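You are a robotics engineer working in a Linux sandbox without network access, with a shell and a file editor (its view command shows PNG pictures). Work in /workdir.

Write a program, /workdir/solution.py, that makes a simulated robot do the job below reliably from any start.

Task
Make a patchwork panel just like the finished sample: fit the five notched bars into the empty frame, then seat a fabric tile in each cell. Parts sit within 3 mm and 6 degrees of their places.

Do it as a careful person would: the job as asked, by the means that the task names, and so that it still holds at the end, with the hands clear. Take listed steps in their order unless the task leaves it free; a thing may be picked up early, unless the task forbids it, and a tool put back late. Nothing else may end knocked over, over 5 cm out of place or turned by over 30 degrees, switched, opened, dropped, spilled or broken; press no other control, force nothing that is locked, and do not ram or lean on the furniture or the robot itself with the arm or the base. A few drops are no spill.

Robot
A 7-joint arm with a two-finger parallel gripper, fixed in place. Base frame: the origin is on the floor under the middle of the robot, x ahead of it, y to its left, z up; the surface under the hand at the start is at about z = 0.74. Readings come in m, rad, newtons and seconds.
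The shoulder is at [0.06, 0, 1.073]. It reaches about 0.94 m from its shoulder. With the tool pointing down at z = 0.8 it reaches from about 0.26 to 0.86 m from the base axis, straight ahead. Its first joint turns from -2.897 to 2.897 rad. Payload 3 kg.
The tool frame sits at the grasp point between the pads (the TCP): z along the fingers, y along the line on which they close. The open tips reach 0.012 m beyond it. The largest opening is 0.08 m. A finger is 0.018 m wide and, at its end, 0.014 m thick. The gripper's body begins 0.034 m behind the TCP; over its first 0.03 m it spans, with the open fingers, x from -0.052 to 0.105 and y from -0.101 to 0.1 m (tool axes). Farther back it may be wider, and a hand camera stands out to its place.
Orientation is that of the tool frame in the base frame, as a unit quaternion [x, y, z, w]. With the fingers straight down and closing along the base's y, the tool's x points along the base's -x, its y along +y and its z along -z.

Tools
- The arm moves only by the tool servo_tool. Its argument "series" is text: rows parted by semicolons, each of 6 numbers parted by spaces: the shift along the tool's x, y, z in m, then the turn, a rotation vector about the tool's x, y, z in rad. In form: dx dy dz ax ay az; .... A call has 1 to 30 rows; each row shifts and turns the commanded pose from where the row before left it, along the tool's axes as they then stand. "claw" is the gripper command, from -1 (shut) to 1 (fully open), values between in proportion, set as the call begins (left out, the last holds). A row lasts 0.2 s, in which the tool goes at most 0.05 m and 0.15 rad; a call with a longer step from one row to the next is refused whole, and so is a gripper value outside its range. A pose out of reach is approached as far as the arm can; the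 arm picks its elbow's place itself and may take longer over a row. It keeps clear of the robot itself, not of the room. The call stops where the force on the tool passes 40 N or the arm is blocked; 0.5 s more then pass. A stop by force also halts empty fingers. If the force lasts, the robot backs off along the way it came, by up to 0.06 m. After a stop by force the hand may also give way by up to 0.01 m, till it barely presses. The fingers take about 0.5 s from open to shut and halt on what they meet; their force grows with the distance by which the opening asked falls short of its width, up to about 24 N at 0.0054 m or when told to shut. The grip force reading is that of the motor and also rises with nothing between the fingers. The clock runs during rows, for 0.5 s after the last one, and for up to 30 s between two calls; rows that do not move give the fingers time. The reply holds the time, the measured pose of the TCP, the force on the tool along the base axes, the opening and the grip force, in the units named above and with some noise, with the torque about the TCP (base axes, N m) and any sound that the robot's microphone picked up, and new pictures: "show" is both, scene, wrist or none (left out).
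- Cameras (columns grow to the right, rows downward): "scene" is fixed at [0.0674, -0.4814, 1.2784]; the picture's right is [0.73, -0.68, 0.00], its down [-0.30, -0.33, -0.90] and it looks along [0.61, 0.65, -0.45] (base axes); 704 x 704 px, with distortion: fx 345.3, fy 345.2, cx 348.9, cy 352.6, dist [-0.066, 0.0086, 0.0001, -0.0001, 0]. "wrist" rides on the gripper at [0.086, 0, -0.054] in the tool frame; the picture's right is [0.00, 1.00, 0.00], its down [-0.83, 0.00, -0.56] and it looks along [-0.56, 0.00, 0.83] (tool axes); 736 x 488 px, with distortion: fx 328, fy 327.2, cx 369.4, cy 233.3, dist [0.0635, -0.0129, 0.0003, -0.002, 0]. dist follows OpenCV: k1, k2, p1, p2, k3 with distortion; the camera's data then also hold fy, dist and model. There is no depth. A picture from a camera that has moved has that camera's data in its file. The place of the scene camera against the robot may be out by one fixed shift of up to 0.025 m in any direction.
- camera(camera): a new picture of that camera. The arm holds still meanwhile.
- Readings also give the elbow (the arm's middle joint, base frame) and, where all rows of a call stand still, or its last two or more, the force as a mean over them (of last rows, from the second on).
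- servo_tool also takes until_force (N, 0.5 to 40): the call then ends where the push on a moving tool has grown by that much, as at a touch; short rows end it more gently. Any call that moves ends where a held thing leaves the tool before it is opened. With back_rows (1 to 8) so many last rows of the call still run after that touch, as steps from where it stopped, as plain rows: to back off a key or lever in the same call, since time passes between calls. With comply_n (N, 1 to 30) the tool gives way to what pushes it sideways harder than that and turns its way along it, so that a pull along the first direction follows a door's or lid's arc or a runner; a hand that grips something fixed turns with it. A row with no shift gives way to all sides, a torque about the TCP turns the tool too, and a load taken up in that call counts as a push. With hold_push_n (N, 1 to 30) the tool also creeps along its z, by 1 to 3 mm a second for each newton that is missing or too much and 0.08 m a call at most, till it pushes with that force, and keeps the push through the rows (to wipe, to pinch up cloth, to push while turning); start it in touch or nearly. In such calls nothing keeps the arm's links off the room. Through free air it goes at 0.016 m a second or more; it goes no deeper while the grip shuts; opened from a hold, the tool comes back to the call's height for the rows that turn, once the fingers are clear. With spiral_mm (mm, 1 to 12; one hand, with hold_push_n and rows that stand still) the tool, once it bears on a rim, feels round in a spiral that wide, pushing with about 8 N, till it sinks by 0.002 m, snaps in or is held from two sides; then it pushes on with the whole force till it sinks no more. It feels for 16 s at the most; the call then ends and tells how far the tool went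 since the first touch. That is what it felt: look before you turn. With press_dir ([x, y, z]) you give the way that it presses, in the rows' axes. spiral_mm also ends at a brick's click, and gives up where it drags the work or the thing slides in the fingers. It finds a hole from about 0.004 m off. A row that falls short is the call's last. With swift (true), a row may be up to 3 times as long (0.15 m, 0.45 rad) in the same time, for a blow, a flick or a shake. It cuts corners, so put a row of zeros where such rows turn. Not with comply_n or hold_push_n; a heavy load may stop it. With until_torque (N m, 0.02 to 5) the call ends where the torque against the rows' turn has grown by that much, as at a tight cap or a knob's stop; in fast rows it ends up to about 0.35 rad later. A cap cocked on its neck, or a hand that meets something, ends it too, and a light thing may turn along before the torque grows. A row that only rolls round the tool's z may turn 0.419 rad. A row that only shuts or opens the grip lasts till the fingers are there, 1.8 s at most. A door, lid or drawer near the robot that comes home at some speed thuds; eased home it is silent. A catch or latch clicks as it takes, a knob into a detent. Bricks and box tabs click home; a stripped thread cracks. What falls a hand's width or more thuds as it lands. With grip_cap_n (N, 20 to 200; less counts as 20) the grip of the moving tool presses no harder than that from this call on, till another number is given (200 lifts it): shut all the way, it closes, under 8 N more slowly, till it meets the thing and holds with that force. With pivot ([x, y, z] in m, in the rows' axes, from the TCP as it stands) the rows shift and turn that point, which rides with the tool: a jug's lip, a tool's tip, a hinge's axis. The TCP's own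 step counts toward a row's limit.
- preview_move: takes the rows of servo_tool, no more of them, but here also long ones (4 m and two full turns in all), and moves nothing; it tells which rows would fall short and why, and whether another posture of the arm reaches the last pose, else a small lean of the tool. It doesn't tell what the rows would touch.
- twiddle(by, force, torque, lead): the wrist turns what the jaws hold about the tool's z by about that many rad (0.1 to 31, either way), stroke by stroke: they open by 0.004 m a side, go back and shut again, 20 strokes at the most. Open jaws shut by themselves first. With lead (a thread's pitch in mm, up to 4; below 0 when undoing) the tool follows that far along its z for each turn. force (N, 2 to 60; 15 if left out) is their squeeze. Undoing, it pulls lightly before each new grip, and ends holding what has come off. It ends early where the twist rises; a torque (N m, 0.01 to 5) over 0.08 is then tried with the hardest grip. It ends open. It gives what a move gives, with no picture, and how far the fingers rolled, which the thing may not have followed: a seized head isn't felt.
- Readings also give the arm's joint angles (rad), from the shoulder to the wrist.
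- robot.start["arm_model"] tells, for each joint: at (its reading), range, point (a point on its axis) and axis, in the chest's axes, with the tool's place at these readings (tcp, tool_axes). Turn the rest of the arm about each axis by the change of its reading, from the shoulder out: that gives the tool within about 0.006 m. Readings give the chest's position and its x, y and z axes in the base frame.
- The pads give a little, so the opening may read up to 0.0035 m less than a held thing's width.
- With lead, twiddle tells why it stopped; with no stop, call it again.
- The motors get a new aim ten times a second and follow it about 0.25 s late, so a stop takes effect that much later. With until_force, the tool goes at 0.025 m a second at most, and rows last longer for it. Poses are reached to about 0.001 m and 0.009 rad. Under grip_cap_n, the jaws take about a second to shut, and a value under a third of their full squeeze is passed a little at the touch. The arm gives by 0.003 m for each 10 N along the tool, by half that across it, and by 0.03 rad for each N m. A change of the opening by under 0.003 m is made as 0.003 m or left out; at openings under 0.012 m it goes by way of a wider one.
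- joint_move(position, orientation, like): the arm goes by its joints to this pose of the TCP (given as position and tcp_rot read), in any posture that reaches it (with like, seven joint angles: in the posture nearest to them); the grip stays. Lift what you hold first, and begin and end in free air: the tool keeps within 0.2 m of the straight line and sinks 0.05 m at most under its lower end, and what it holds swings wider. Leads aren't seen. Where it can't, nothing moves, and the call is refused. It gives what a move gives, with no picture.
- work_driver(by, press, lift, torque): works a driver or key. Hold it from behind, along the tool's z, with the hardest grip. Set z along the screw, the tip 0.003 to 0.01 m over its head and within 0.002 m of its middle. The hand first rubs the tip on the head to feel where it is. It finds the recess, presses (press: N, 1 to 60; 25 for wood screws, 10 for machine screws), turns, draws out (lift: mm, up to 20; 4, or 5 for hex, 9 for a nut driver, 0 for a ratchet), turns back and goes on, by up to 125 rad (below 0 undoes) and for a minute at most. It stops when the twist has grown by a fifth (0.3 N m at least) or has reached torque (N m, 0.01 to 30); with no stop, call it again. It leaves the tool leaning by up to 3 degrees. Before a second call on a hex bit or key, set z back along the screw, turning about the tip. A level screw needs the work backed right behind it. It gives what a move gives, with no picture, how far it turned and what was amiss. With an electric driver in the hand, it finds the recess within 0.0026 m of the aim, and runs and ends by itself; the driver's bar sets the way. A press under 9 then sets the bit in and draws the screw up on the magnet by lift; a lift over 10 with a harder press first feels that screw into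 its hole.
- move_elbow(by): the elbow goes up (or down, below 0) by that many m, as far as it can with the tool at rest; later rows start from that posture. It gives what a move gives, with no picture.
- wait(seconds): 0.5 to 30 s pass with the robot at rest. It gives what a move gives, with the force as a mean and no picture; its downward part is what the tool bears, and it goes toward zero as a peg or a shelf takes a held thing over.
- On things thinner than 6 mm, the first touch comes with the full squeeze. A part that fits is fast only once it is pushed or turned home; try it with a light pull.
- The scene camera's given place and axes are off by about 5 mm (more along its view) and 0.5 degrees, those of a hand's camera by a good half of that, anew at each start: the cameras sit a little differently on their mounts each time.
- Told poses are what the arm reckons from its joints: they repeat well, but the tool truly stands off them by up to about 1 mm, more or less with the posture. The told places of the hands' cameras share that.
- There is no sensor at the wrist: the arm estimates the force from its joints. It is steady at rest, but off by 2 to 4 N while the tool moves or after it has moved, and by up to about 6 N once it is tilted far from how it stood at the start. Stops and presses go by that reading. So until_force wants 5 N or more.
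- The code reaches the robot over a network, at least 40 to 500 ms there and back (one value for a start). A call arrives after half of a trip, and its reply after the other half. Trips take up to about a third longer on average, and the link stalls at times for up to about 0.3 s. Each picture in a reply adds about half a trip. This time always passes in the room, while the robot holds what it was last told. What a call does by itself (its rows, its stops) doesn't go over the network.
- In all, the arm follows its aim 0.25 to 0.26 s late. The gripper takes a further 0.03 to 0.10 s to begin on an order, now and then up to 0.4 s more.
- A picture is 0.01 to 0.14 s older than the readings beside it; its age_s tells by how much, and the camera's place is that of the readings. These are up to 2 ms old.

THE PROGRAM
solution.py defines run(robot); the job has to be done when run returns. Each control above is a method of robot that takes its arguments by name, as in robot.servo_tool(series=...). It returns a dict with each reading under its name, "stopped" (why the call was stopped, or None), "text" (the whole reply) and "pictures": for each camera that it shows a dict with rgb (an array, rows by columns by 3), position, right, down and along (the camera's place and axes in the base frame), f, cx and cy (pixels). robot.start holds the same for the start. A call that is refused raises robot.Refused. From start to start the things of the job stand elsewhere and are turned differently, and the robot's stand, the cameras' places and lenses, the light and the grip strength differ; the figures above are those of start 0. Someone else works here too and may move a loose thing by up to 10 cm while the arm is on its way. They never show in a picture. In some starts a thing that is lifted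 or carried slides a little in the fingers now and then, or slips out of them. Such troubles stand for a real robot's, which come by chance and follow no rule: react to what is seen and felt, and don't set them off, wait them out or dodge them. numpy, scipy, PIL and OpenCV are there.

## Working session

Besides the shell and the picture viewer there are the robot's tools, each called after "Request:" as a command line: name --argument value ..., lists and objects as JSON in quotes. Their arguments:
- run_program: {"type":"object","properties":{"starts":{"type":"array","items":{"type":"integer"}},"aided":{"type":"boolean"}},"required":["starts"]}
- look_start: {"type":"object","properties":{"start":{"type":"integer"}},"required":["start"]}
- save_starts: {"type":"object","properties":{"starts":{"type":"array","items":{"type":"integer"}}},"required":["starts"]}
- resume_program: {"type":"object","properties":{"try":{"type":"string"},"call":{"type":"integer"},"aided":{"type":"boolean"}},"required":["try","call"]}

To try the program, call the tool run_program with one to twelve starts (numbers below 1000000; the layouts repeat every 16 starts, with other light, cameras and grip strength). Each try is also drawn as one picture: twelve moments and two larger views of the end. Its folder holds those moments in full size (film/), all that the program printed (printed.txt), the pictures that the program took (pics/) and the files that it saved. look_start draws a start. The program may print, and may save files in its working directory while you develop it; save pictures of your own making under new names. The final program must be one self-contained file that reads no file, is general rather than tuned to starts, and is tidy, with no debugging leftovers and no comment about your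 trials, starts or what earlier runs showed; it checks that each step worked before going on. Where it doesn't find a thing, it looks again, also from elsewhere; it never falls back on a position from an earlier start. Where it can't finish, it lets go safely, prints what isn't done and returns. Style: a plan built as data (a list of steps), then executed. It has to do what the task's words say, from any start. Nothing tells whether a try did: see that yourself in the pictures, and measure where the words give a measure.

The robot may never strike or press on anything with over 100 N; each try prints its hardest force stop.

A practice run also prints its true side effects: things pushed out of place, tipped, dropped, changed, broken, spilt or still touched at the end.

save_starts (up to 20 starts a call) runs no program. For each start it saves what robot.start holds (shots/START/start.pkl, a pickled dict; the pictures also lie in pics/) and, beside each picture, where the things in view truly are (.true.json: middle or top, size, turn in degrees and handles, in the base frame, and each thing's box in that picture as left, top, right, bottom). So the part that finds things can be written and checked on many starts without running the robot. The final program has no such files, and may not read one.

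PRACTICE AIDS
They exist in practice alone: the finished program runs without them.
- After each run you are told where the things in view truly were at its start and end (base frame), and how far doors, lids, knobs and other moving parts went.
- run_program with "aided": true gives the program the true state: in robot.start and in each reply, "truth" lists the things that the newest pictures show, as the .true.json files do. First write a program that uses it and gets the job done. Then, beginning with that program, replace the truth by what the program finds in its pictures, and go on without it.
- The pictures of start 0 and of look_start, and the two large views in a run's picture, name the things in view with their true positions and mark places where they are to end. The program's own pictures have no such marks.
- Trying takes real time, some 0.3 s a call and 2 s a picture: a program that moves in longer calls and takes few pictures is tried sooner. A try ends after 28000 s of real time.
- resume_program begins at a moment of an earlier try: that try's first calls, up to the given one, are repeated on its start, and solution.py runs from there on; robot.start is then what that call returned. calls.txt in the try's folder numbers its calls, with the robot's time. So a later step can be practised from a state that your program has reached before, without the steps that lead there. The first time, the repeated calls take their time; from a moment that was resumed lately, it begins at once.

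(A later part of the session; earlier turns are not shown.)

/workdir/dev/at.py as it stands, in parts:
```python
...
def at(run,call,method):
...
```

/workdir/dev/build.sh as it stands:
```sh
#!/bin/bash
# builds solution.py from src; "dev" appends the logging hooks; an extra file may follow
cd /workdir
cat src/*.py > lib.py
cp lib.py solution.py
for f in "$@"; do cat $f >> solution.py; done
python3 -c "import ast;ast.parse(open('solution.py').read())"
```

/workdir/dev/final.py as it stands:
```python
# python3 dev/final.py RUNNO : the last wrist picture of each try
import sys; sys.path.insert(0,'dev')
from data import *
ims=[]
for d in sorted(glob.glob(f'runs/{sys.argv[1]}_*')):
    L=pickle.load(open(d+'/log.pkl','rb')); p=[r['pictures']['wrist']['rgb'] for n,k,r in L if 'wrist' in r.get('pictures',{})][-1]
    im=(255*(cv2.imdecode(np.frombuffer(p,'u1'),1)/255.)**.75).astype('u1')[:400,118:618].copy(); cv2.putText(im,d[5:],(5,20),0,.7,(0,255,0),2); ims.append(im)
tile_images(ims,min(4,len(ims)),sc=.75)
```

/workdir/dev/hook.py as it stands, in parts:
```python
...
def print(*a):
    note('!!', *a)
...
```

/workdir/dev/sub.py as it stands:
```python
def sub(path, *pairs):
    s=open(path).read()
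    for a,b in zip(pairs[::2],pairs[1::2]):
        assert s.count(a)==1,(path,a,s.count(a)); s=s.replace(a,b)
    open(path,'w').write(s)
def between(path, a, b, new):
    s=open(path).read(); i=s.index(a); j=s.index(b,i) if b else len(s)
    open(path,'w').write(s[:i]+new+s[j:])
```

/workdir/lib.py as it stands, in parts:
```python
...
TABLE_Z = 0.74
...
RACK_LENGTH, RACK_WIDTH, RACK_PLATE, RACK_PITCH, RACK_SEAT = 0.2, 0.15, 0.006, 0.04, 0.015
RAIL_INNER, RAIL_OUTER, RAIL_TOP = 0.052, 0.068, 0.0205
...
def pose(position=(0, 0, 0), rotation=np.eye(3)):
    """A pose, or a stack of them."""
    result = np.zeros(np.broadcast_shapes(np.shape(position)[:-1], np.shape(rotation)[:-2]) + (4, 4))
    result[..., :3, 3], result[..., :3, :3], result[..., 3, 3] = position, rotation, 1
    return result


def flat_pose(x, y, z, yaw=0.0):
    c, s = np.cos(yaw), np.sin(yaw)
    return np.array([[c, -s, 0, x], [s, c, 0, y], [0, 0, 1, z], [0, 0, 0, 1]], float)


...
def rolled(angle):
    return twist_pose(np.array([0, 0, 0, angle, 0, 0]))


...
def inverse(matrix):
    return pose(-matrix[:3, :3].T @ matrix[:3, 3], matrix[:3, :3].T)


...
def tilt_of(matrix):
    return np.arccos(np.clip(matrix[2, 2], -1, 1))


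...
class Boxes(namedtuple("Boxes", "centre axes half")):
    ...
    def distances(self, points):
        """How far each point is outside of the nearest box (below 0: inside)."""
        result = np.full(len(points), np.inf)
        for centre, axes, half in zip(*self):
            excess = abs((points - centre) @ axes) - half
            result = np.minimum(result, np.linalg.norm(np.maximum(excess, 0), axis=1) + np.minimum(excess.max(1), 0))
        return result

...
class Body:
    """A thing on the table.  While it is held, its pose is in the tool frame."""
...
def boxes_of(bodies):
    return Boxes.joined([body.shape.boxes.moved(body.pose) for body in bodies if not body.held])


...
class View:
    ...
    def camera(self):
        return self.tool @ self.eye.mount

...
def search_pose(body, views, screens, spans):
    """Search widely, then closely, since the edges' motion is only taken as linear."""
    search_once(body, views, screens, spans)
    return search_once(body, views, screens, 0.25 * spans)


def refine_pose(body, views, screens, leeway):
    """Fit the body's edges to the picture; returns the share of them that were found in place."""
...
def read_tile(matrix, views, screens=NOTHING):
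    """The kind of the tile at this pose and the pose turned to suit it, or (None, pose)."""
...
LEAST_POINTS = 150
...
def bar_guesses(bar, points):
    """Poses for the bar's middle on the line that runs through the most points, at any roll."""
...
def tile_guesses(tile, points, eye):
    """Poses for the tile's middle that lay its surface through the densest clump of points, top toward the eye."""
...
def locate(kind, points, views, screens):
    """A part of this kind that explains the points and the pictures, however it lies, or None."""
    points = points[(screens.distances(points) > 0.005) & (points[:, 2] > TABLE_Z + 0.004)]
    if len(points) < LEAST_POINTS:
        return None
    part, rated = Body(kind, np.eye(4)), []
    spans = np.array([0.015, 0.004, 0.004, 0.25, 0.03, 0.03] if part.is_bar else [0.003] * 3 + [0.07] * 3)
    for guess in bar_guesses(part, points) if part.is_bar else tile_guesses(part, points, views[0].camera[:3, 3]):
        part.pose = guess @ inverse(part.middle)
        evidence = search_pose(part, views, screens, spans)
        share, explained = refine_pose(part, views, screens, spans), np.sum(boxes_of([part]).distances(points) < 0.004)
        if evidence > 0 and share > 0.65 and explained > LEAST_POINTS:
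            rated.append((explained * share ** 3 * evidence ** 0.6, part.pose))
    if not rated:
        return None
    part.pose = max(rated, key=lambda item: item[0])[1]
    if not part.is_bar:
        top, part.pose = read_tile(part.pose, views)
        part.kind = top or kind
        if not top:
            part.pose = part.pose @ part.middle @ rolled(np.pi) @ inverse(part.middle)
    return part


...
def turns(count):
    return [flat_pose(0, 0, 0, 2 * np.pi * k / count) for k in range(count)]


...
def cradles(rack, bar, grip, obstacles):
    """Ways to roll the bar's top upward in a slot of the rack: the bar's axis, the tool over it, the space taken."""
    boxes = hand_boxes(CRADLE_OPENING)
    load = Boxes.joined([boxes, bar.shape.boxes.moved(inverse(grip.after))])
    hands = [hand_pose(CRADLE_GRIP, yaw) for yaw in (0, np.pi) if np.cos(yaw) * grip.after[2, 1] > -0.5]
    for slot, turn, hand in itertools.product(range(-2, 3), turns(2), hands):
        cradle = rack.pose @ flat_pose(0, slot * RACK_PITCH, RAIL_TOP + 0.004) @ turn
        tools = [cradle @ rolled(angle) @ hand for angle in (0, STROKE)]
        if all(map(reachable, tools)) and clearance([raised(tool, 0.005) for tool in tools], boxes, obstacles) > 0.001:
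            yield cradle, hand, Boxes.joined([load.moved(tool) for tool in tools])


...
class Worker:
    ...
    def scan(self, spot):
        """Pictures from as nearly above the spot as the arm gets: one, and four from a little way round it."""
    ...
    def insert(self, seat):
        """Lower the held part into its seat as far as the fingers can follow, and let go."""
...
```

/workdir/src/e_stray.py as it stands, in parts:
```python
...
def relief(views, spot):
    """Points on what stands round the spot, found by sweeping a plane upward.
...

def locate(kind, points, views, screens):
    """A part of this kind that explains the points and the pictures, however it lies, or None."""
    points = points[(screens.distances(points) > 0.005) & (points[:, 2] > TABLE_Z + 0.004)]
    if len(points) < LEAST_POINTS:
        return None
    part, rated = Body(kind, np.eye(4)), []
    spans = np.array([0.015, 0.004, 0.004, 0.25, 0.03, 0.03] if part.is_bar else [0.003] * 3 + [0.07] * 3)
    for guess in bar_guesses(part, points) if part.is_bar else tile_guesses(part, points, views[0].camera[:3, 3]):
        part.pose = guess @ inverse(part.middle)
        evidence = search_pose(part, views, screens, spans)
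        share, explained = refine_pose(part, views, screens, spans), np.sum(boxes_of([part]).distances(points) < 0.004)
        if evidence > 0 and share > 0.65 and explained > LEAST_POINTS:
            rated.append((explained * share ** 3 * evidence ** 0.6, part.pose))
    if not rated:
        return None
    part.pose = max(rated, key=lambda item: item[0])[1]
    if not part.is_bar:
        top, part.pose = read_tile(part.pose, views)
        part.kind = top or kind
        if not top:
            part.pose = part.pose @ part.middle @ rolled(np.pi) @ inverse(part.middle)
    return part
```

```bash
cd /workdir && cat /tmp/fl.py; echo ------; cat /tmp/cr.py; echo ------; cat /tmp/c.py; echo -----; cat dev/x_chaos.py; echo ----; cat dev/sum.sh; cat dev/at.py
```

```text
import sys; sys.path.insert(0,'/workdir/dev')
from at import *
import numpy as np
m,w,a=at('044_start106',650,'search')
views=w.scan(a[0]); pts=m.relief(views,a[0]); scr=m.boxes_of(w.scene.bodies)
pts=pts[(scr.distances(pts)>.005)&(pts[:,2]>m.TABLE_Z+.004)]
part=m.Body('long',np.eye(4)); spans=np.array([0.015, 0.004, 0.004, 0.25, 0.03, 0.03])
def rate(g):
    part.pose=g@m.inverse(part.middle); e=m.search_pose(part,views,scr,spans); s=m.refine_pose(part,views,scr,spans); x=np.sum(m.boxes_of([part]).distances(pts)<.004)
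    print(round(e,1),round(s,2),x,round(x*s**3*max(e,0)**.6),(part.pose@part.middle)[:3,3].round(4),round(np.degrees(m.tilt_of(part.pose)))); return x*s**3*max(e,0)**.6,part.pose@part.middle
b=max((rate(g) for g in m.bar_guesses(part,pts)),key=lambda r:r[0]); print(); rate(b[1]@m.rolled(np.pi))
------
import sys; sys.path.insert(0,'/workdir/dev')
from far import *
for s,l in sorted(layouts().items()):
    B=[b for b in bodies(l) if b.kind not in PART_KINDS]; rack=[b for b in B if b.kind=='rack'][0]; out=[]
    for k in ('long','short'):
      for roll in (QUARTER,np.pi):
        p=Body(k,flat_pose(.5,0,.75,1.5)@rolled(roll))
        out.append([len(list(cradles(rack,p,g,boxes_of(B)))) for g in righting_grips(p)])
    print(s,out[:2],end='; ')
------
CHAOS.update(P=0.4,N=5,steps=17,roll=0.5,seed=3)
-----

# test harness: lets carried parts fall at random points, to exercise the recovery
CHAOS = dict(P=0.45, N=6, kinds=PART_KINDS, steps=17, roll=0.0)
_follow = Arm.follow; _W = []
_init = Worker.__init__
def _init2(w, robot):
    _init(w, robot); _W.append(w); w._rng = np.random.default_rng(int(np.asarray(robot.start['pictures']['wrist']['rgb'], int).sum()) + CHAOS.get('seed', 0))
Worker.__init__ = _init2
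def _follow2(arm, goals, pace=FAST, rest=0, **o):
    w = _W[0]
    if w.holding() and len(goals) > 2 and not w.held.is_astray and w.held.kind in CHAOS['kinds'] and CHAOS['N'] > 0 and sum(b.seat is not None for b in w.scene.bodies) >= CHAOS.get('after', 0) and w._rng.random() < CHAOS['P']:
        CHAOS['N'] -= 1; n = int(len(goals) * w._rng.random() ** CHAOS.get('late', 0.6)) + 1
        note('CHAOS', w.held.kind, n, len(goals)); _follow(arm, goals[:n], pace)
        if CHAOS['roll']: _follow(arm, [raised(arm.aim, .03) @ rolled(CHAOS['roll'])], pace)
        arm.servo([np.zeros(6)] * 2, claw=1); arm.servo([np.zeros(6)] * 2, claw=-1)
        if CHAOS['roll']: _follow(arm, [arm.aim @ rolled(-CHAOS['roll'])], pace)
        arm.reply = dict(arm.reply, stopped='chaos'); return False
    return _follow(arm, goals, pace, rest, **o)
Arm.follow = _follow2
_make_plan = make_plan
def execute(worker, plan):
    worker.stock.update(step.kind for step in plan); worker.take_stock(); persist(worker, "gather", worker.gather)
    for step in plan[:CHAOS['steps']]: persist(worker, step.name, worker.fit, step.kind, step.seat)
    worker.inspect(); note('left', len(still_to_do(worker, plan)))
----
#!/bin/bash
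# dev/sum.sh RUNNUMBER [n]: troubles of each try
for d in /workdir/runs/$1_*; do echo "== $(basename $d) $(grep -c ' fit ' $d/trace.txt) fits, chaos $(grep -c CHAOS $d/trace.txt), astray $(grep -c 'astray True' $d/trace.txt), tumble $(grep -c ' tumble' $d/trace.txt), stand $(grep -c ' stand_up' $d/trace.txt), survey $(grep -c ' survey' $d/trace.txt), $(tail -1 $d/trace.txt)"; grep -E '!! ' $d/trace.txt | grep -v -E 'Traceback|chaos' | sed 's/; the commanded.*//; s/the arm was stopped: //; s/ tile in row /-/; s/, column /,/' | cut -c1-120 | head -${2:-6}; done
# at(RUN, call, method): replay the run's own solution.py until the first use of Worker.method at or after that call
import sys; sys.path.insert(0,'/workdir/dev')
from replay import *
import pickle
def at(run,call,method):
    m=load(f'/workdir/runs/{run}/solution.py'); r=Replay(run); m.LOG=r
    f=getattr(m.Worker,method)
    class Got(BaseException): pass
    def g(w,*a,**k):
        if r.i>=call: raise Got(w,a)
        return f(w,*a,**k)
    setattr(m.Worker,method,g)
    try: m._run(r)
    except Got as e:
        setattr(m.Worker,method,f); return m,e.args[0],e.args[1]
```

```bash
cd /workdir && cat src/a_core.py src/b_shapes.py
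```

```text
"""Build a patchwork panel like the sample: five lattice bars, then twelve tiles.

The hand camera surveys the table, reads the sample and calibrates itself on
the frame.  The plan is a list of steps; each step finds its part afresh, picks
it up, measures it in the fingers, lines it up with its place and checks the
result.  Lengths are in metres, angles in radians, poses are 4 x 4 matrices.
"""
import itertools
from collections import Counter, namedtuple

import cv2
import numpy as np
from scipy.optimize import differential_evolution, least_squares
from scipy.spatial.transform import Rotation

# ---------------------------------------------------------------- dimensions

TABLE_Z = 0.74
PITCH = 0.0572
COLUMNS, ROWS = 4, 3
FRAME_LENGTH, FRAME_WIDTH, FRAME_HEIGHT = 0.2568, 0.1996, 0.024
FRAME_FLOOR = 0.010
OPENING_LENGTH, OPENING_WIDTH = 0.2208, 0.1636
SLOT_WIDTH, SLOT_DEPTH = 0.0088, 0.008
BAR_WIDTH, BAR_HEIGHT = 0.008, 0.014
BAR_LENGTH = {"long": 0.236, "short": 0.1788}
BAR_COUNT = {"long": ROWS - 1, "short": COLUMNS - 1}
TILE_SIDE, TILE_HEIGHT, TILE_CORNER, TILE_FOOT = 0.04775, 0.0245, 0.0017, 0.0014
TILE_SHOULDER, TILE_BROW, TILE_BROW_SIDE = 0.0203, 0.0226, 0.0453
RACK_LENGTH, RACK_WIDTH, RACK_PLATE, RACK_PITCH, RACK_SEAT = 0.2, 0.15, 0.006, 0.04, 0.015
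RAIL_INNER, RAIL_OUTER, RAIL_TOP = 0.052, 0.068, 0.0205
SAMPLE_SLOPE = np.radians(60)

QUARTER = np.pi / 2
UP = np.array([0.0, 0.0, 1.0])
CUBE_TURNS = Rotation.create_group("O").as_matrix().round()


class Trouble(Exception):
    """A step did not work out; the message says what was seen or felt."""


# ------------------------------------------------------------------ geometry

def pose(position=(0, 0, 0), rotation=np.eye(3)):
    """A pose, or a stack of them."""
    result = np.zeros(np.broadcast_shapes(np.shape(position)[:-1], np.shape(rotation)[:-2]) + (4, 4))
    result[..., :3, 3], result[..., :3, :3], result[..., 3, 3] = position, rotation, 1
    return result


def flat_pose(x, y, z, yaw=0.0):
    c, s = np.cos(yaw), np.sin(yaw)
    return np.array([[c, -s, 0, x], [s, c, 0, y], [0, 0, 1, z], [0, 0, 0, 1]], float)


def twist_pose(twist):
    """The pose for a shift (first three numbers) and a rotation vector."""
    return pose(twist[:3], Rotation.from_rotvec(twist[3:]).as_matrix())


def rolled(angle):
    return twist_pose(np.array([0, 0, 0, angle, 0, 0]))


def pose_twist(matrix):
    return np.r_[matrix[:3, 3], Rotation.from_matrix(matrix[:3, :3]).as_rotvec()]


def inverse(matrix):
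    return pose(-matrix[:3, :3].T @ matrix[:3, 3], matrix[:3, :3].T)


def apply(matrix, points):
    return np.asarray(points, float) @ matrix[:3, :3].T + matrix[:3, 3]


def yaw_of(matrix):
    return np.arctan2(matrix[1, 0], matrix[0, 0])


def levelled(matrix, z):
    return flat_pose(*matrix[:2, 3], z, yaw_of(matrix))


def tilt_of(matrix):
    return np.arccos(np.clip(matrix[2, 2], -1, 1))


def wrap(angle, period=2 * np.pi):
    return (angle + period / 2) % period - period / 2


def unit(vectors):
    return vectors / np.maximum(np.linalg.norm(vectors, axis=-1, keepdims=True), 1e-12)


def grid(*axes):
    return np.stack(np.meshgrid(*axes, indexing="ij"), -1).reshape(-1, len(axes))


class Boxes(namedtuple("Boxes", "centre axes half")):
    """Oriented boxes: centres (n, 3), axes as columns (n, 3, 3), half sizes (n, 3)."""

    @staticmethod
    def spanning(spans):
        """Boxes from rows of (x0, x1, y0, y1, z0, z1)."""
        spans = np.array(spans, float).reshape(-1, 3, 2)
        return Boxes(spans.mean(2), np.tile(np.eye(3), (len(spans), 1, 1)),
                     abs(spans[..., 1] - spans[..., 0]) / 2)

    @staticmethod
    def joined(groups):
        return Boxes(*(np.concatenate(field) for field in zip(Boxes.spanning([]), *groups)))

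    def moved(self, matrix):
        return Boxes(apply(matrix, self.centre), matrix[:3, :3] @ self.axes, self.half)

    def grown(self, margin):
        return Boxes(self.centre, self.axes, self.half + margin)

    def chosen(self, which):
        return Boxes(self.centre[which], self.axes[which], self.half[which])

    def near(self, point, distance):
        return self.chosen(np.linalg.norm(self.centre - point, axis=1) < distance + np.linalg.norm(self.half, axis=1))

    def lattice(self, count=2):
        """For each box, count ** 3 points that fill it; by default its corners."""
        steps = grid(*[np.linspace(-1, 1, count)] * 3)
        return self.centre[:, None] + np.einsum("nij,nkj->nki", self.axes, steps * self.half[:, None])

    def distances(self, points):
        """How far each point is outside of the nearest box (below 0: inside)."""
        result = np.full(len(points), np.inf)
        for centre, axes, half in zip(*self):
            excess = abs((points - centre) @ axes) - half
            result = np.minimum(result, np.linalg.norm(np.maximum(excess, 0), axis=1) + np.minimum(excess.max(1), 0))
        return result

    def hide(self, eye, points):
        """Which points have a box between them and the eye."""
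        hidden = np.zeros(len(points), bool)
        for centre, axes, half in zip(*self):
            start, ray = (eye - centre) @ axes, (points - eye) @ axes + 1e-12
            first, second = (-half - start) / ray, (half - start) / ray
            enter, leave = np.minimum(first, second).max(1), np.maximum(first, second).min(1)
            hidden |= (enter < leave) & (enter < 1) & (leave > 0)
        return hidden

    def gaps(self, other):
        """Separation of every pair of boxes (below 0: overlap), by separating axes."""
        offset = other.centre[None] - self.centre[:, None]
        result = (np.linalg.norm(offset, axis=2) - np.linalg.norm(self.half, axis=1)[:, None]
                  - np.linalg.norm(other.half, axis=1)[None])
        i, j = np.nonzero(result < 0.03)
        a, b = self.axes[i].transpose(0, 2, 1), other.axes[j].transpose(0, 2, 1)
        crossed = unit(np.cross(a[:, :, None], b[:, None]).reshape(-1, 9, 3))
        lines = np.concatenate([a, b, crossed], 1)
        apart = (abs(lines @ offset[i, j, :, None]) - abs(lines @ self.axes[i]) @ self.half[i, :, None]
                 - abs(lines @ other.axes[j]) @ other.half[j, :, None])[..., 0]
        result[i, j] = np.where(lines.any(2), apart, -1).max(1)
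        return result


NOTHING = Boxes.spanning([])


# -------------------------------------------------------------------- shapes

class Shape:
    """Boxes (for collisions and occlusion) and sampled edges (for fitting).

    An edge is (start, end, normal of one face, normal of the other face).
    The samples of short edges weigh more, as they alone fix a bar's ends.
    """

    def __init__(self, boxes, edges=(), spacing=0.004, rounding=0.0, outline_only=False):
        self.boxes, self.rounding, self.outline_only = boxes, rounding, outline_only
        rows, weights = [], []
        for start, end, first, second in (np.array(edge, float) for edge in edges):
            length = np.linalg.norm(end - start)
            count = max(5, round(length / spacing))
            inset = min(0.002 / length, 0.22)
            for share in np.linspace(inset, 1 - inset, count):
                rows.append([start + share * (end - start), unit(end - start), unit(first), unit(second)])
                weights.append(5 / count)
        self.weight = np.array(weights) ** 0.7
        self.point, self.tangent, self.first, self.second = np.reshape(rows, (-1, 4, 3)).transpose(1, 0, 2)


def mirrored(edges, *axes):
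    """The edges together with their mirror images in the given axes."""
    edges = np.array(edges, float)
    for axis in axes:
        edges = np.concatenate([edges, edges * np.where(np.arange(3) == axis, -1, 1)])
    return list(edges)


def lattice_lines(cells):
    """Where the bars run between so many cells."""
    return (np.arange(1, cells) - cells / 2) * PITCH


def stretches(length, gaps):
    """What is left of a line of this length between slots at the given places."""
    cuts = [-length / 2] + [gap + side * SLOT_WIDTH / 2 for gap in gaps for side in (-1, 1)] + [length / 2]
    return list(zip(cuts[::2], cuts[1::2]))


def frame_shape():
    """Origin on the table under the middle, x along the length."""
    def long_walls(length, width, inner_length, inner_width, cells):
        z, outer, inner = FRAME_HEIGHT, width / 2, inner_width / 2
        back, half = inner + SLOT_DEPTH, SLOT_WIDTH / 2
        edges = [((-length / 2, outer, z), (length / 2, outer, z), UP, (0, 1, 0))]
        for a, b in stretches(inner_length, lattice_lines(cells)):
            edges.append(((a, inner, z), (b, inner, z), UP, (0, -1, 0)))
        for x in lattice_lines(cells):
            edges.append(((x - half, back, z), (x + half, back, z), UP, (0, -1, 0)))
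            edges += [((x + s * half, inner, z), (x + s * half, back, z), UP, (-s, 0, 0)) for s in (-1, 1)]
        spans = [(-length / 2, length / 2, s * back, s * outer, 0, z) for s in (-1, 1)]
        spans += [(a, b, s * inner, s * back, 0, z)
                  for a, b in stretches(length, lattice_lines(cells)) for s in (-1, 1)]
        return np.array(mirrored(edges, 1)), np.array(spans)

    edges, spans = long_walls(FRAME_LENGTH, FRAME_WIDTH, OPENING_LENGTH, OPENING_WIDTH, COLUMNS)
    end_edges, end_spans = long_walls(FRAME_WIDTH, FRAME_LENGTH, OPENING_WIDTH, OPENING_LENGTH, ROWS)
    floor = (-FRAME_LENGTH / 2, FRAME_LENGTH / 2, -FRAME_WIDTH / 2, FRAME_WIDTH / 2, 0, FRAME_FLOOR)
    return Shape(Boxes.spanning([floor, *spans, *end_spans[:, [2, 3, 0, 1, 4, 5]]]),
                 [*edges, *end_edges[..., [1, 0, 2]]], spacing=0.004, rounding=0.0003)


def bar_shape(kind):
    """Origin under the middle, x along it; long bars are notched above, short ones below."""
    length, y, z = BAR_LENGTH[kind], BAR_WIDTH / 2, BAR_HEIGHT
    whole = [(-length / 2, length / 2)]
    cut = stretches(length, lattice_lines(COLUMNS if kind == "long" else ROWS))
    upper, lower = (cut, whole) if kind == "long" else (whole, cut)
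    edges = []
    for pieces, level, outer, facing in ((upper, z / 2, z, UP), (lower, z / 2, 0, -UP)):
        for a, b in pieces:
            edges += mirrored([((a, y, outer), (b, y, outer), facing, (0, 1, 0))], 1)
            for x, side in ((a, -1), (b, 1)):
                edges.append(((x, -y, outer), (x, y, outer), facing, (side, 0, 0)))
                edges += mirrored([((x, y, level), (x, y, outer), (side, 0, 0), (0, 1, 0))], 1)
    spans = [(a, b, -y, y, z / 2, z) for a, b in upper] + [(a, b, -y, y, 0, z / 2) for a, b in lower]
    return Shape(Boxes.spanning(spans), edges, spacing=0.003, rounding=0.0006)


def tile_shape():
    """Origin under the middle; the blue half of a two-colour tile lies toward (1, 1)."""
    side, top, low, high = TILE_SIDE / 2, TILE_BROW_SIDE / 2, TILE_SHOULDER, TILE_BROW
    bevel, flat = np.array([high - low, 0, side - top]), side - TILE_CORNER
    edges = np.array([((side, -flat, TILE_FOOT), (side, flat, TILE_FOOT), (1, 0, 0), -UP),
                      ((side, -flat, low), (side, flat, low), (1, 0, 0), bevel),
                      ((top, -flat, high), (top, flat, high), bevel, UP),
                      *mirrored([((side, flat, 0), (side, flat, low), (1, 0, 0), (1, 1, 0))], 1)], float)
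    turned = [edge @ flat_pose(0, 0, 0, k * QUARTER)[:3, :3].T for k in range(4) for edge in edges]
    spans = [(-side, side, -side, side, TILE_FOOT, low), (-0.018, 0.018, -0.018, 0.018, 0, TILE_HEIGHT)]
    return Shape(Boxes.spanning(spans), turned, spacing=0.002, outline_only=True)


def rack_shape():
    """Origin on the table under the middle; the bars lie along x, across two toothed rails."""
    x, y, z = RACK_WIDTH / 2, RACK_LENGTH / 2, RACK_PLATE
    teeth = stretches(RACK_LENGTH, RACK_PITCH * np.arange(-2, 3))
    edges = [((x, -y, z), (x, y, z), UP, (1, 0, 0))]
    edges += mirrored([((0, y, z), (RAIL_INNER, y, z), UP, (0, 1, 0))], 1)
    edges += [((rail, a, RAIL_TOP), (rail, b, RAIL_TOP), UP, (side, 0, 0))
              for a, b in teeth for rail, side in ((RAIL_INNER, -1), (RAIL_OUTER, 1))]
    edges += mirrored([((RAIL_INNER, y, RAIL_TOP), (RAIL_OUTER, y, RAIL_TOP), UP, (0, 1, 0))], 1)
    spans = [(s * RAIL_INNER, s * RAIL_OUTER, a, b, 0, top)
             for a, b, top in [(-y, y, RACK_SEAT), *((a, b, RAIL_TOP) for a, b in teeth)] for s in (-1, 1)]
    return Shape(Boxes.spanning([(-x, x, -y, y, 0, z), *spans]), mirrored(edges, 0), rounding=0.0005)


# The sample panel on its easel, whose origin is on the table under the middle
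# of its front edge, with x toward the back.  The panel's y runs up the slope.
PANEL_ON_EASEL = (pose((0.094, 0, 0.096), Rotation.from_euler("y", -SAMPLE_SLOPE).as_matrix())
                  @ flat_pose(0, 0, 0, -QUARTER))


def easel_shape():
    x, y = FRAME_LENGTH / 2, FRAME_WIDTH / 2
    stand = Boxes.spanning([(0, 0.184, -0.12, 0.12, 0, 0.008), (0, 0.02, -0.12, 0.12, 0, 0.037),
                            (0.07, 0.184, -0.1, 0.1, 0, 0.05), (0.12, 0.16, -0.1, 0.1, 0, 0.14)])
    panel = Boxes.spanning([(-x, x, -y, y, 0, FRAME_HEIGHT), (-0.11, 0.11, -0.082, 0.082, 0, 0.035)])
    rim = mirrored([((0, y, FRAME_HEIGHT), (x, y, FRAME_HEIGHT), UP, (0, 1, 0)),
                    ((x, -y, FRAME_HEIGHT), (x, y, FRAME_HEIGHT), UP, (1, 0, 0))], 0)
    turn = PANEL_ON_EASEL[:3, :3].T
    edges = [(*apply(PANEL_ON_EASEL, edge[:2]), *(edge[2:] @ turn)) for edge in rim]
    edges.append(((0, -0.12, 0), (0, 0.12, 0), (-1, 0, 0), -UP))
    return Shape(Boxes.joined([stand, panel.moved(PANEL_ON_EASEL)]), edges)


def finger_boxes(opening):
    """The fingers in the tool frame: tips first, then their shanks."""
    gap = opening / 2
    parts = [(0.009, 0, 0.014, -0.006, 0.012), (0.0105, 0.005, 0.02, -0.016, -0.006),
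             (0.0105, 0.009, 0.0265, -0.036, -0.016)]
    return Boxes.spanning([(-x, x, s * (gap + inner), s * (gap + outer), low, high)
                           for x, inner, outer, low, high in parts for s in (-1, 1)])


HAND = Boxes.spanning([
    (-0.019, 0.019, -0.095, 0.095, -0.044, -0.034),  # underside of the palm
    (-0.025, 0.025, -0.103, 0.101, -0.07, -0.044),   # palm
    (-0.032, 0.032, -0.105, 0.101, -0.13, -0.07),    # back of the hand
    (-0.053, -0.02, -0.025, 0.025, -0.095, -0.04),   # block opposite the camera
    (0.07, 0.111, -0.018, 0.018, -0.082, -0.041),    # camera
    (0.02, 0.08, -0.008, 0.008, -0.105, -0.062),     # camera boom
    (-0.055, 0.055, -0.075, 0.095, -0.28, -0.13)])   # wrist

TILE_KINDS = ("red", "yellow", "blue", "two-colour")
PART_KINDS = (*BAR_LENGTH, *TILE_KINDS)
SHAPES = {"frame": frame_shape(), "rack": rack_shape(), "easel": easel_shape(),
          **{kind: bar_shape(kind) for kind in BAR_LENGTH}, **dict.fromkeys(TILE_KINDS, tile_shape())}


class Body:
    """A thing on the table.  While it is held, its pose is in the tool frame."""

    def __init__(self, kind, matrix):
        self.kind, self.pose, self.held = kind, matrix, False
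        self.seat = None  # its pose in the frame, once it is fitted
        self.is_astray = False  # it has fallen, and lies overturned or on something else

    @property
    def shape(self):
        return SHAPES[self.kind]

    @property
    def is_bar(self):
        return self.kind in BAR_LENGTH

    @property
    def size(self):
        if self.is_bar:
            return np.array([BAR_LENGTH[self.kind], BAR_WIDTH, BAR_HEIGHT])
        return np.array([TILE_SIDE, TILE_SIDE, TILE_HEIGHT])

    @property
    def middle(self):
        return pose(UP * self.size / 2)

    @property
    def is_racked(self):
        return self.is_bar and not self.held and abs(self.pose[2, 3] - TABLE_Z - RACK_SEAT) < 0.001

    @property
    def xy(self):
        return self.pose[:2, 3]

    def pose_in(self, view):
        return view.tool @ self.pose if self.held else self.pose


def boxes_of(bodies):
    return Boxes.joined([body.shape.boxes.moved(body.pose) for body in bodies if not body.held])


def misfit(part, actual, wanted):
    """How far the part's corners are off: sideways at the most, and the height of each."""
    corners = part.shape.boxes.lattice().reshape(-1, 3)
    offsets = apply(actual, corners) - apply(wanted, corners)
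    return np.hypot(offsets[:, 0], offsets[:, 1]).max(), offsets[:, 2]


def footings(part):
    """Poses under the middle of the part as it lies, seen from the part, with its size along their axes."""
    upward = (part.pose[:3, :3] @ CUBE_TURNS)[:, 2, 2]
    for turn in CUBE_TURNS[upward > upward.max() - 1e-9]:
        size = abs(turn.T) @ part.size
        if size[1] <= TILE_SIDE:
            yield part.middle @ pose(rotation=turn) @ pose(-UP * size / 2), size
```

```bash
cd /workdir && cp -r src bak/src_045pre && python3 - <<'E'
import sys; sys.path.insert(0,'dev')
from sub import *
sub('src/g_grips.py',
"""    for slot, turn, hand in itertools.product(range(-2, 3), turns(2), hands):
        cradle = rack.pose @ flat_pose(0, slot * RACK_PITCH, RAIL_TOP + 0.004) @ turn
""",
"""    for along, slot, turn, hand in itertools.product((0, -0.015, 0.015), range(-2, 3), turns(2), hands):
        cradle = rack.pose @ flat_pose(along, slot * RACK_PITCH, RAIL_TOP + 0.004) @ turn
""")
sub('src/e_stray.py',
"""    points = points[(screens.distances(points) > 0.005) & (points[:, 2] > TABLE_Z + 0.004)]
    if len(points) < LEAST_POINTS:
        return None
    part, rated = Body(kind, np.eye(4)), []
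    spans = np.array([0.015, 0.004, 0.004, 0.25, 0.03, 0.03] if part.is_bar else [0.003] * 3 + [0.07] * 3)
    for guess in bar_guesses(part, points) if part.is_bar else tile_guesses(part, points, views[0].camera[:3, 3]):
        part.pose = guess @ inverse(part.middle)
        evidence = search_pose(part, views, screens, spans)
        share, explained = refine_pose(part, views, screens, spans), np.sum(boxes_of([part]).distances(points) < 0.004)
        if evidence > 0 and share > 0.65 and explained > LEAST_POINTS:
            rated.append((explained * share ** 3 * evidence ** 0.6, part.pose))
    if not rated:
        return None
    part.pose = max(rated, key=lambda item: item[0])[1]
    if not part.is_bar:
        top, part.pose = read_tile(part.pose, views)
        part.kind = top or kind
        if not top:
            part.pose = part.pose @ part.middle @ rolled(np.pi) @ inverse(part.middle)
    return part
""",
"""    def rated(start):
        part.pose = start
        evidence = search_pose(part, views, screens, spans)
        share, explained = refine_pose(part, views, screens, spans), np.sum(boxes_of([part]).distances(points) < 0.004)
        is_likely = evidence > 0 and share > 0.65 and explained > LEAST_POINTS
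        return explained * share ** 3 * evidence ** 0.6 if is_likely else 0, part.pose

    points = points[(screens.distances(points) > 0.005) & (points[:, 2] > TABLE_Z + 0.004)]
    if len(points) < LEAST_POINTS:
        return None
    part = Body(kind, np.eye(4))
    spans = np.array([0.015, 0.004, 0.004, 0.25, 0.03, 0.03] if part.is_bar else [0.003] * 3 + [0.07] * 3)
    guesses = bar_guesses(part, points) if part.is_bar else tile_guesses(part, points, views[0].camera[:3, 3])
    score, matrix = max((rated(guess @ inverse(part.middle)) for guess in guesses), key=lambda item: item[0])
    if not score:
        return None
    overturned = part.middle @ rolled(np.pi) @ inverse(part.middle)
    if part.is_bar:
        other_score, other = rated(matrix @ overturned)
        part.pose = other if other_score > score else matrix
    else:
        top, matrix = read_tile(matrix, views)
        part.kind, part.pose = (top, matrix) if top else (kind, matrix @ overturned)
    return part
""")
E
dev/build.sh dev/hook.py && python3 /tmp/cr.py; awk 'length>120' lib.py
```

```text
0 [[13, 5], [18, 18]]; 1 [[15, 11], [26, 26]]; 2 [[7, 0], [7, 7]]; 3 [[15, 9], [24, 24]]; 4 [[13, 5], [18, 18]]; 5 [[15, 10], [25, 25]]; 6 [[12, 3], [15, 15]]; 7 [[14, 5], [19, 19]]; 8 [[16, 12], [28, 28]]; 9 [[13, 4], [17, 17]]; 10 [[8, 0], [8, 8]]; 11 [[13, 5], [18, 18]]; 12 [[15, 6], [21, 21]]; 13 [[15, 9], [24, 24]]; 14 [[15, 13], [28, 28]]; 15 [[1, 0], [1, 1]]; 
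```

```bash
cd /workdir && cat > /tmp/fl2.py <<'E'
import sys; sys.path.insert(0,'/workdir/dev')
from at import *
import numpy as np, re
m,w,a=at('044_start106',650,'search')
views=w.scan(a[0]); pts=m.relief(views,a[0]); scr=m.boxes_of(w.scene.bodies)
p=m.locate('long',pts,views,scr); print('old',p.pose[:3,3].round(4),np.degrees(m.tilt_of(p.pose)))
src=open('/workdir/src/e_stray.py').read(); exec(src[src.index('def locate'):],m.__dict__)
p=m.locate('long',pts,views,scr); print('new',p.pose[:3,3].round(4),np.degrees(m.tilt_of(p.pose)))
E
time python3 /tmp/fl2.py 2>&1 | tail -3
echo "CHAOS.update(P=0.5,N=3,steps=5,roll=0.5,seed=5,kinds=('long','short'))" > /tmp/c.py; dev/build.sh dev/hook.py dev/x_chaos.py /tmp/c.py
```

```text
old [0.7616 0.155  0.7386] 3.5517013579793244
new [0.7618 0.1542 0.7526] 178.24487389617687
real	5m59.460s
user	7m33.357s
sys	0m46.789s
```

Request:
run_program --starts '[106,111,104]'

```text
start 106: the program ran to its end; ended at 892 s after 504 calls; force stops 0; side effects: none; picture: runs/045_start106/film.png
truly, at the start (base frame, m): empty panel frame middle [0.675, -0.016, 0.752], turned -175.0 degrees; long lattice bar middle [0.867, 0.306, 0.762], turned -100.0 degrees; long lattice bar middle [0.828, 0.314, 0.762], turned -100.0 degrees; short lattice bar middle [0.789, 0.321, 0.762], turned -100.0 degrees; short lattice bar middle [0.749, 0.328, 0.762], turned -100.0 degrees; short lattice bar middle [0.71, 0.335, 0.762], turned -100.0 degrees; red fabric tile middle [0.442, 0.104, 0.752], turned -161.0 degrees; two-colour fabric tile middle [0.347, -0.257, 0.752], turned 85.0 degrees; two-colour fabric tile middle [0.873, -0.251, 0.752], turned -29.0 degrees; red fabric tile middle [0.52, -0.232, 0.752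], turned -160.0 degrees; yellow fabric tile middle [0.451, 0.324, 0.752], turned -159.0 degrees; blue fabric tile middle [0.624, -0.425, 0.752], turned -123.0 degrees; blue fabric tile middle [0.619, 0.518, 0.752], turned 30.0 degrees; yellow fabric tile middle [0.695, -0.188, 0.752], turned -5.0 degrees; red fabric tile middle [0.487, -0.392, 0.752], turned 127.0 degrees; two-colour fabric tile middle [0.777, -0.222, 0.752], turned 40.0 degrees
truly, at the end (base frame, m):

start 111: the program ran to its end; ended at 885 s after 447 calls; force stops 0; side effects: none; picture: runs/045_start111/film.png
truly, at the start (base frame, m): empty panel frame middle [0.739, 0.045, 0.752], turned -74.0 degrees; long lattice bar middle [0.597, 0.436, 0.747], turned -104.0 degrees; long lattice bar middle [0.577, 0.136, 0.747], turned 96.0 degrees; short lattice bar middle [0.842, 0.326, 0.762], turned -118.0 degrees; short lattice bar middle [0.806, 0.345, 0.762], turned -118.0 degrees; short lattice bar middle [0.771, 0.363, 0.762], turned -118.0 degrees; red fabric tile middle [0.557, -0.196, 0.752], turned 136.0 degrees; two-colour fabric tile middle [0.759, -0.162, 0.752], turned -101.0 degrees; two-colour fabric tile middle [0.412, -0.092, 0.752], turned 140.0 degrees; red fabric tile middle [0.548, -0.05, 0.752], turned -72.0 degrees; yellow fabric tile middle [0.396, 0.027, 0.752], turned 36.0 degrees; blue fabric tile middle [0.399, -0.232, 0.752], turned 79.0 degrees; blue fabric tile middle [0.508, 0.04, 0.752], turned 94.0 degrees; yellow fabric tile middle [0.721, -0.399, 0.752], turned -134.0 degrees; red fabric tile middle [0.603, -0.419, 0.752], turned -27.0 degrees; two-colour fabric tile middle [0.761, -0.297, 0.752], turned -12.0 degrees
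truly, at the end (base frame, m):

start 104: the program ran to its end; ended at 1056 s after 514 calls; force stops 0; side effects: none; picture: runs/045_start104/film.png
truly, at the start (base frame, m): empty panel frame middle [0.634, -0.057, 0.752], turned -91.0 degrees; long lattice bar middle [0.826, 0.26, 0.747], turned -89.0 degrees; long lattice bar middle [0.719, 0.207, 0.762], turned -88.0 degrees; short lattice bar middle [0.679, 0.205, 0.762], turned -88.0 degrees; short lattice bar middle [0.639, 0.204, 0.762], turned -88.0 degrees; short lattice bar middle [0.599, 0.202, 0.762], turned -88.0 degrees; red fabric tile middle [0.407, -0.39, 0.752], turned -41.0 degrees; two-colour fabric tile middle [0.771, -0.431, 0.752], turned 175.0 degrees; two-colour fabric tile middle [0.412, -0.109, 0.752], turned -95.0 degrees; red fabric tile middle [0.64, -0.322, 0.752], turned 104.0 degrees; yellow fabric tile middle [0.424, 0.171, 0.752], turned 70.0 degrees; blue fabric tile middle [0.899, -0.239, 0.752], turned 146.0 degrees; blue fabric tile middle [0.485, 0.349, 0.752], turned -106.0 degrees; yellow fabric tile middle [0.747, -0.277, 0.752], turned -158.0 degrees; red fabric tile middle [0.562, -0.385, 0.752], turned -23.0 degrees; two-colour fabric tile middle [0.385, -0.203, 0.752], turned -81.0 degrees
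truly, at the end (base frame, m):
```

```bash
cd /workdir && dev/sum.sh 045 8; for d in runs/045_*; do tail -3 $d/printed.txt; done; python3 dev/final.py 045
```

```text
== 045_start104 8 fits, chaos 3, astray 5, tumble 0, stand 3, survey 1,  514 END clock 1056.1 cpu 197
 514 !! The panel is finished.
== 045_start106 6 fits, chaos 3, astray 6, tumble 0, stand 3, survey 1,  504 END clock 892.1 cpu 151
 504 !! The panel is finished.
== 045_start111 8 fits, chaos 3, astray 5, tumble 0, stand 3, survey 1,  447 END clock 884.7 cpu 134
 390 !! short bar 3: there is no room for the fingers
 447 !! The panel is finished.
```

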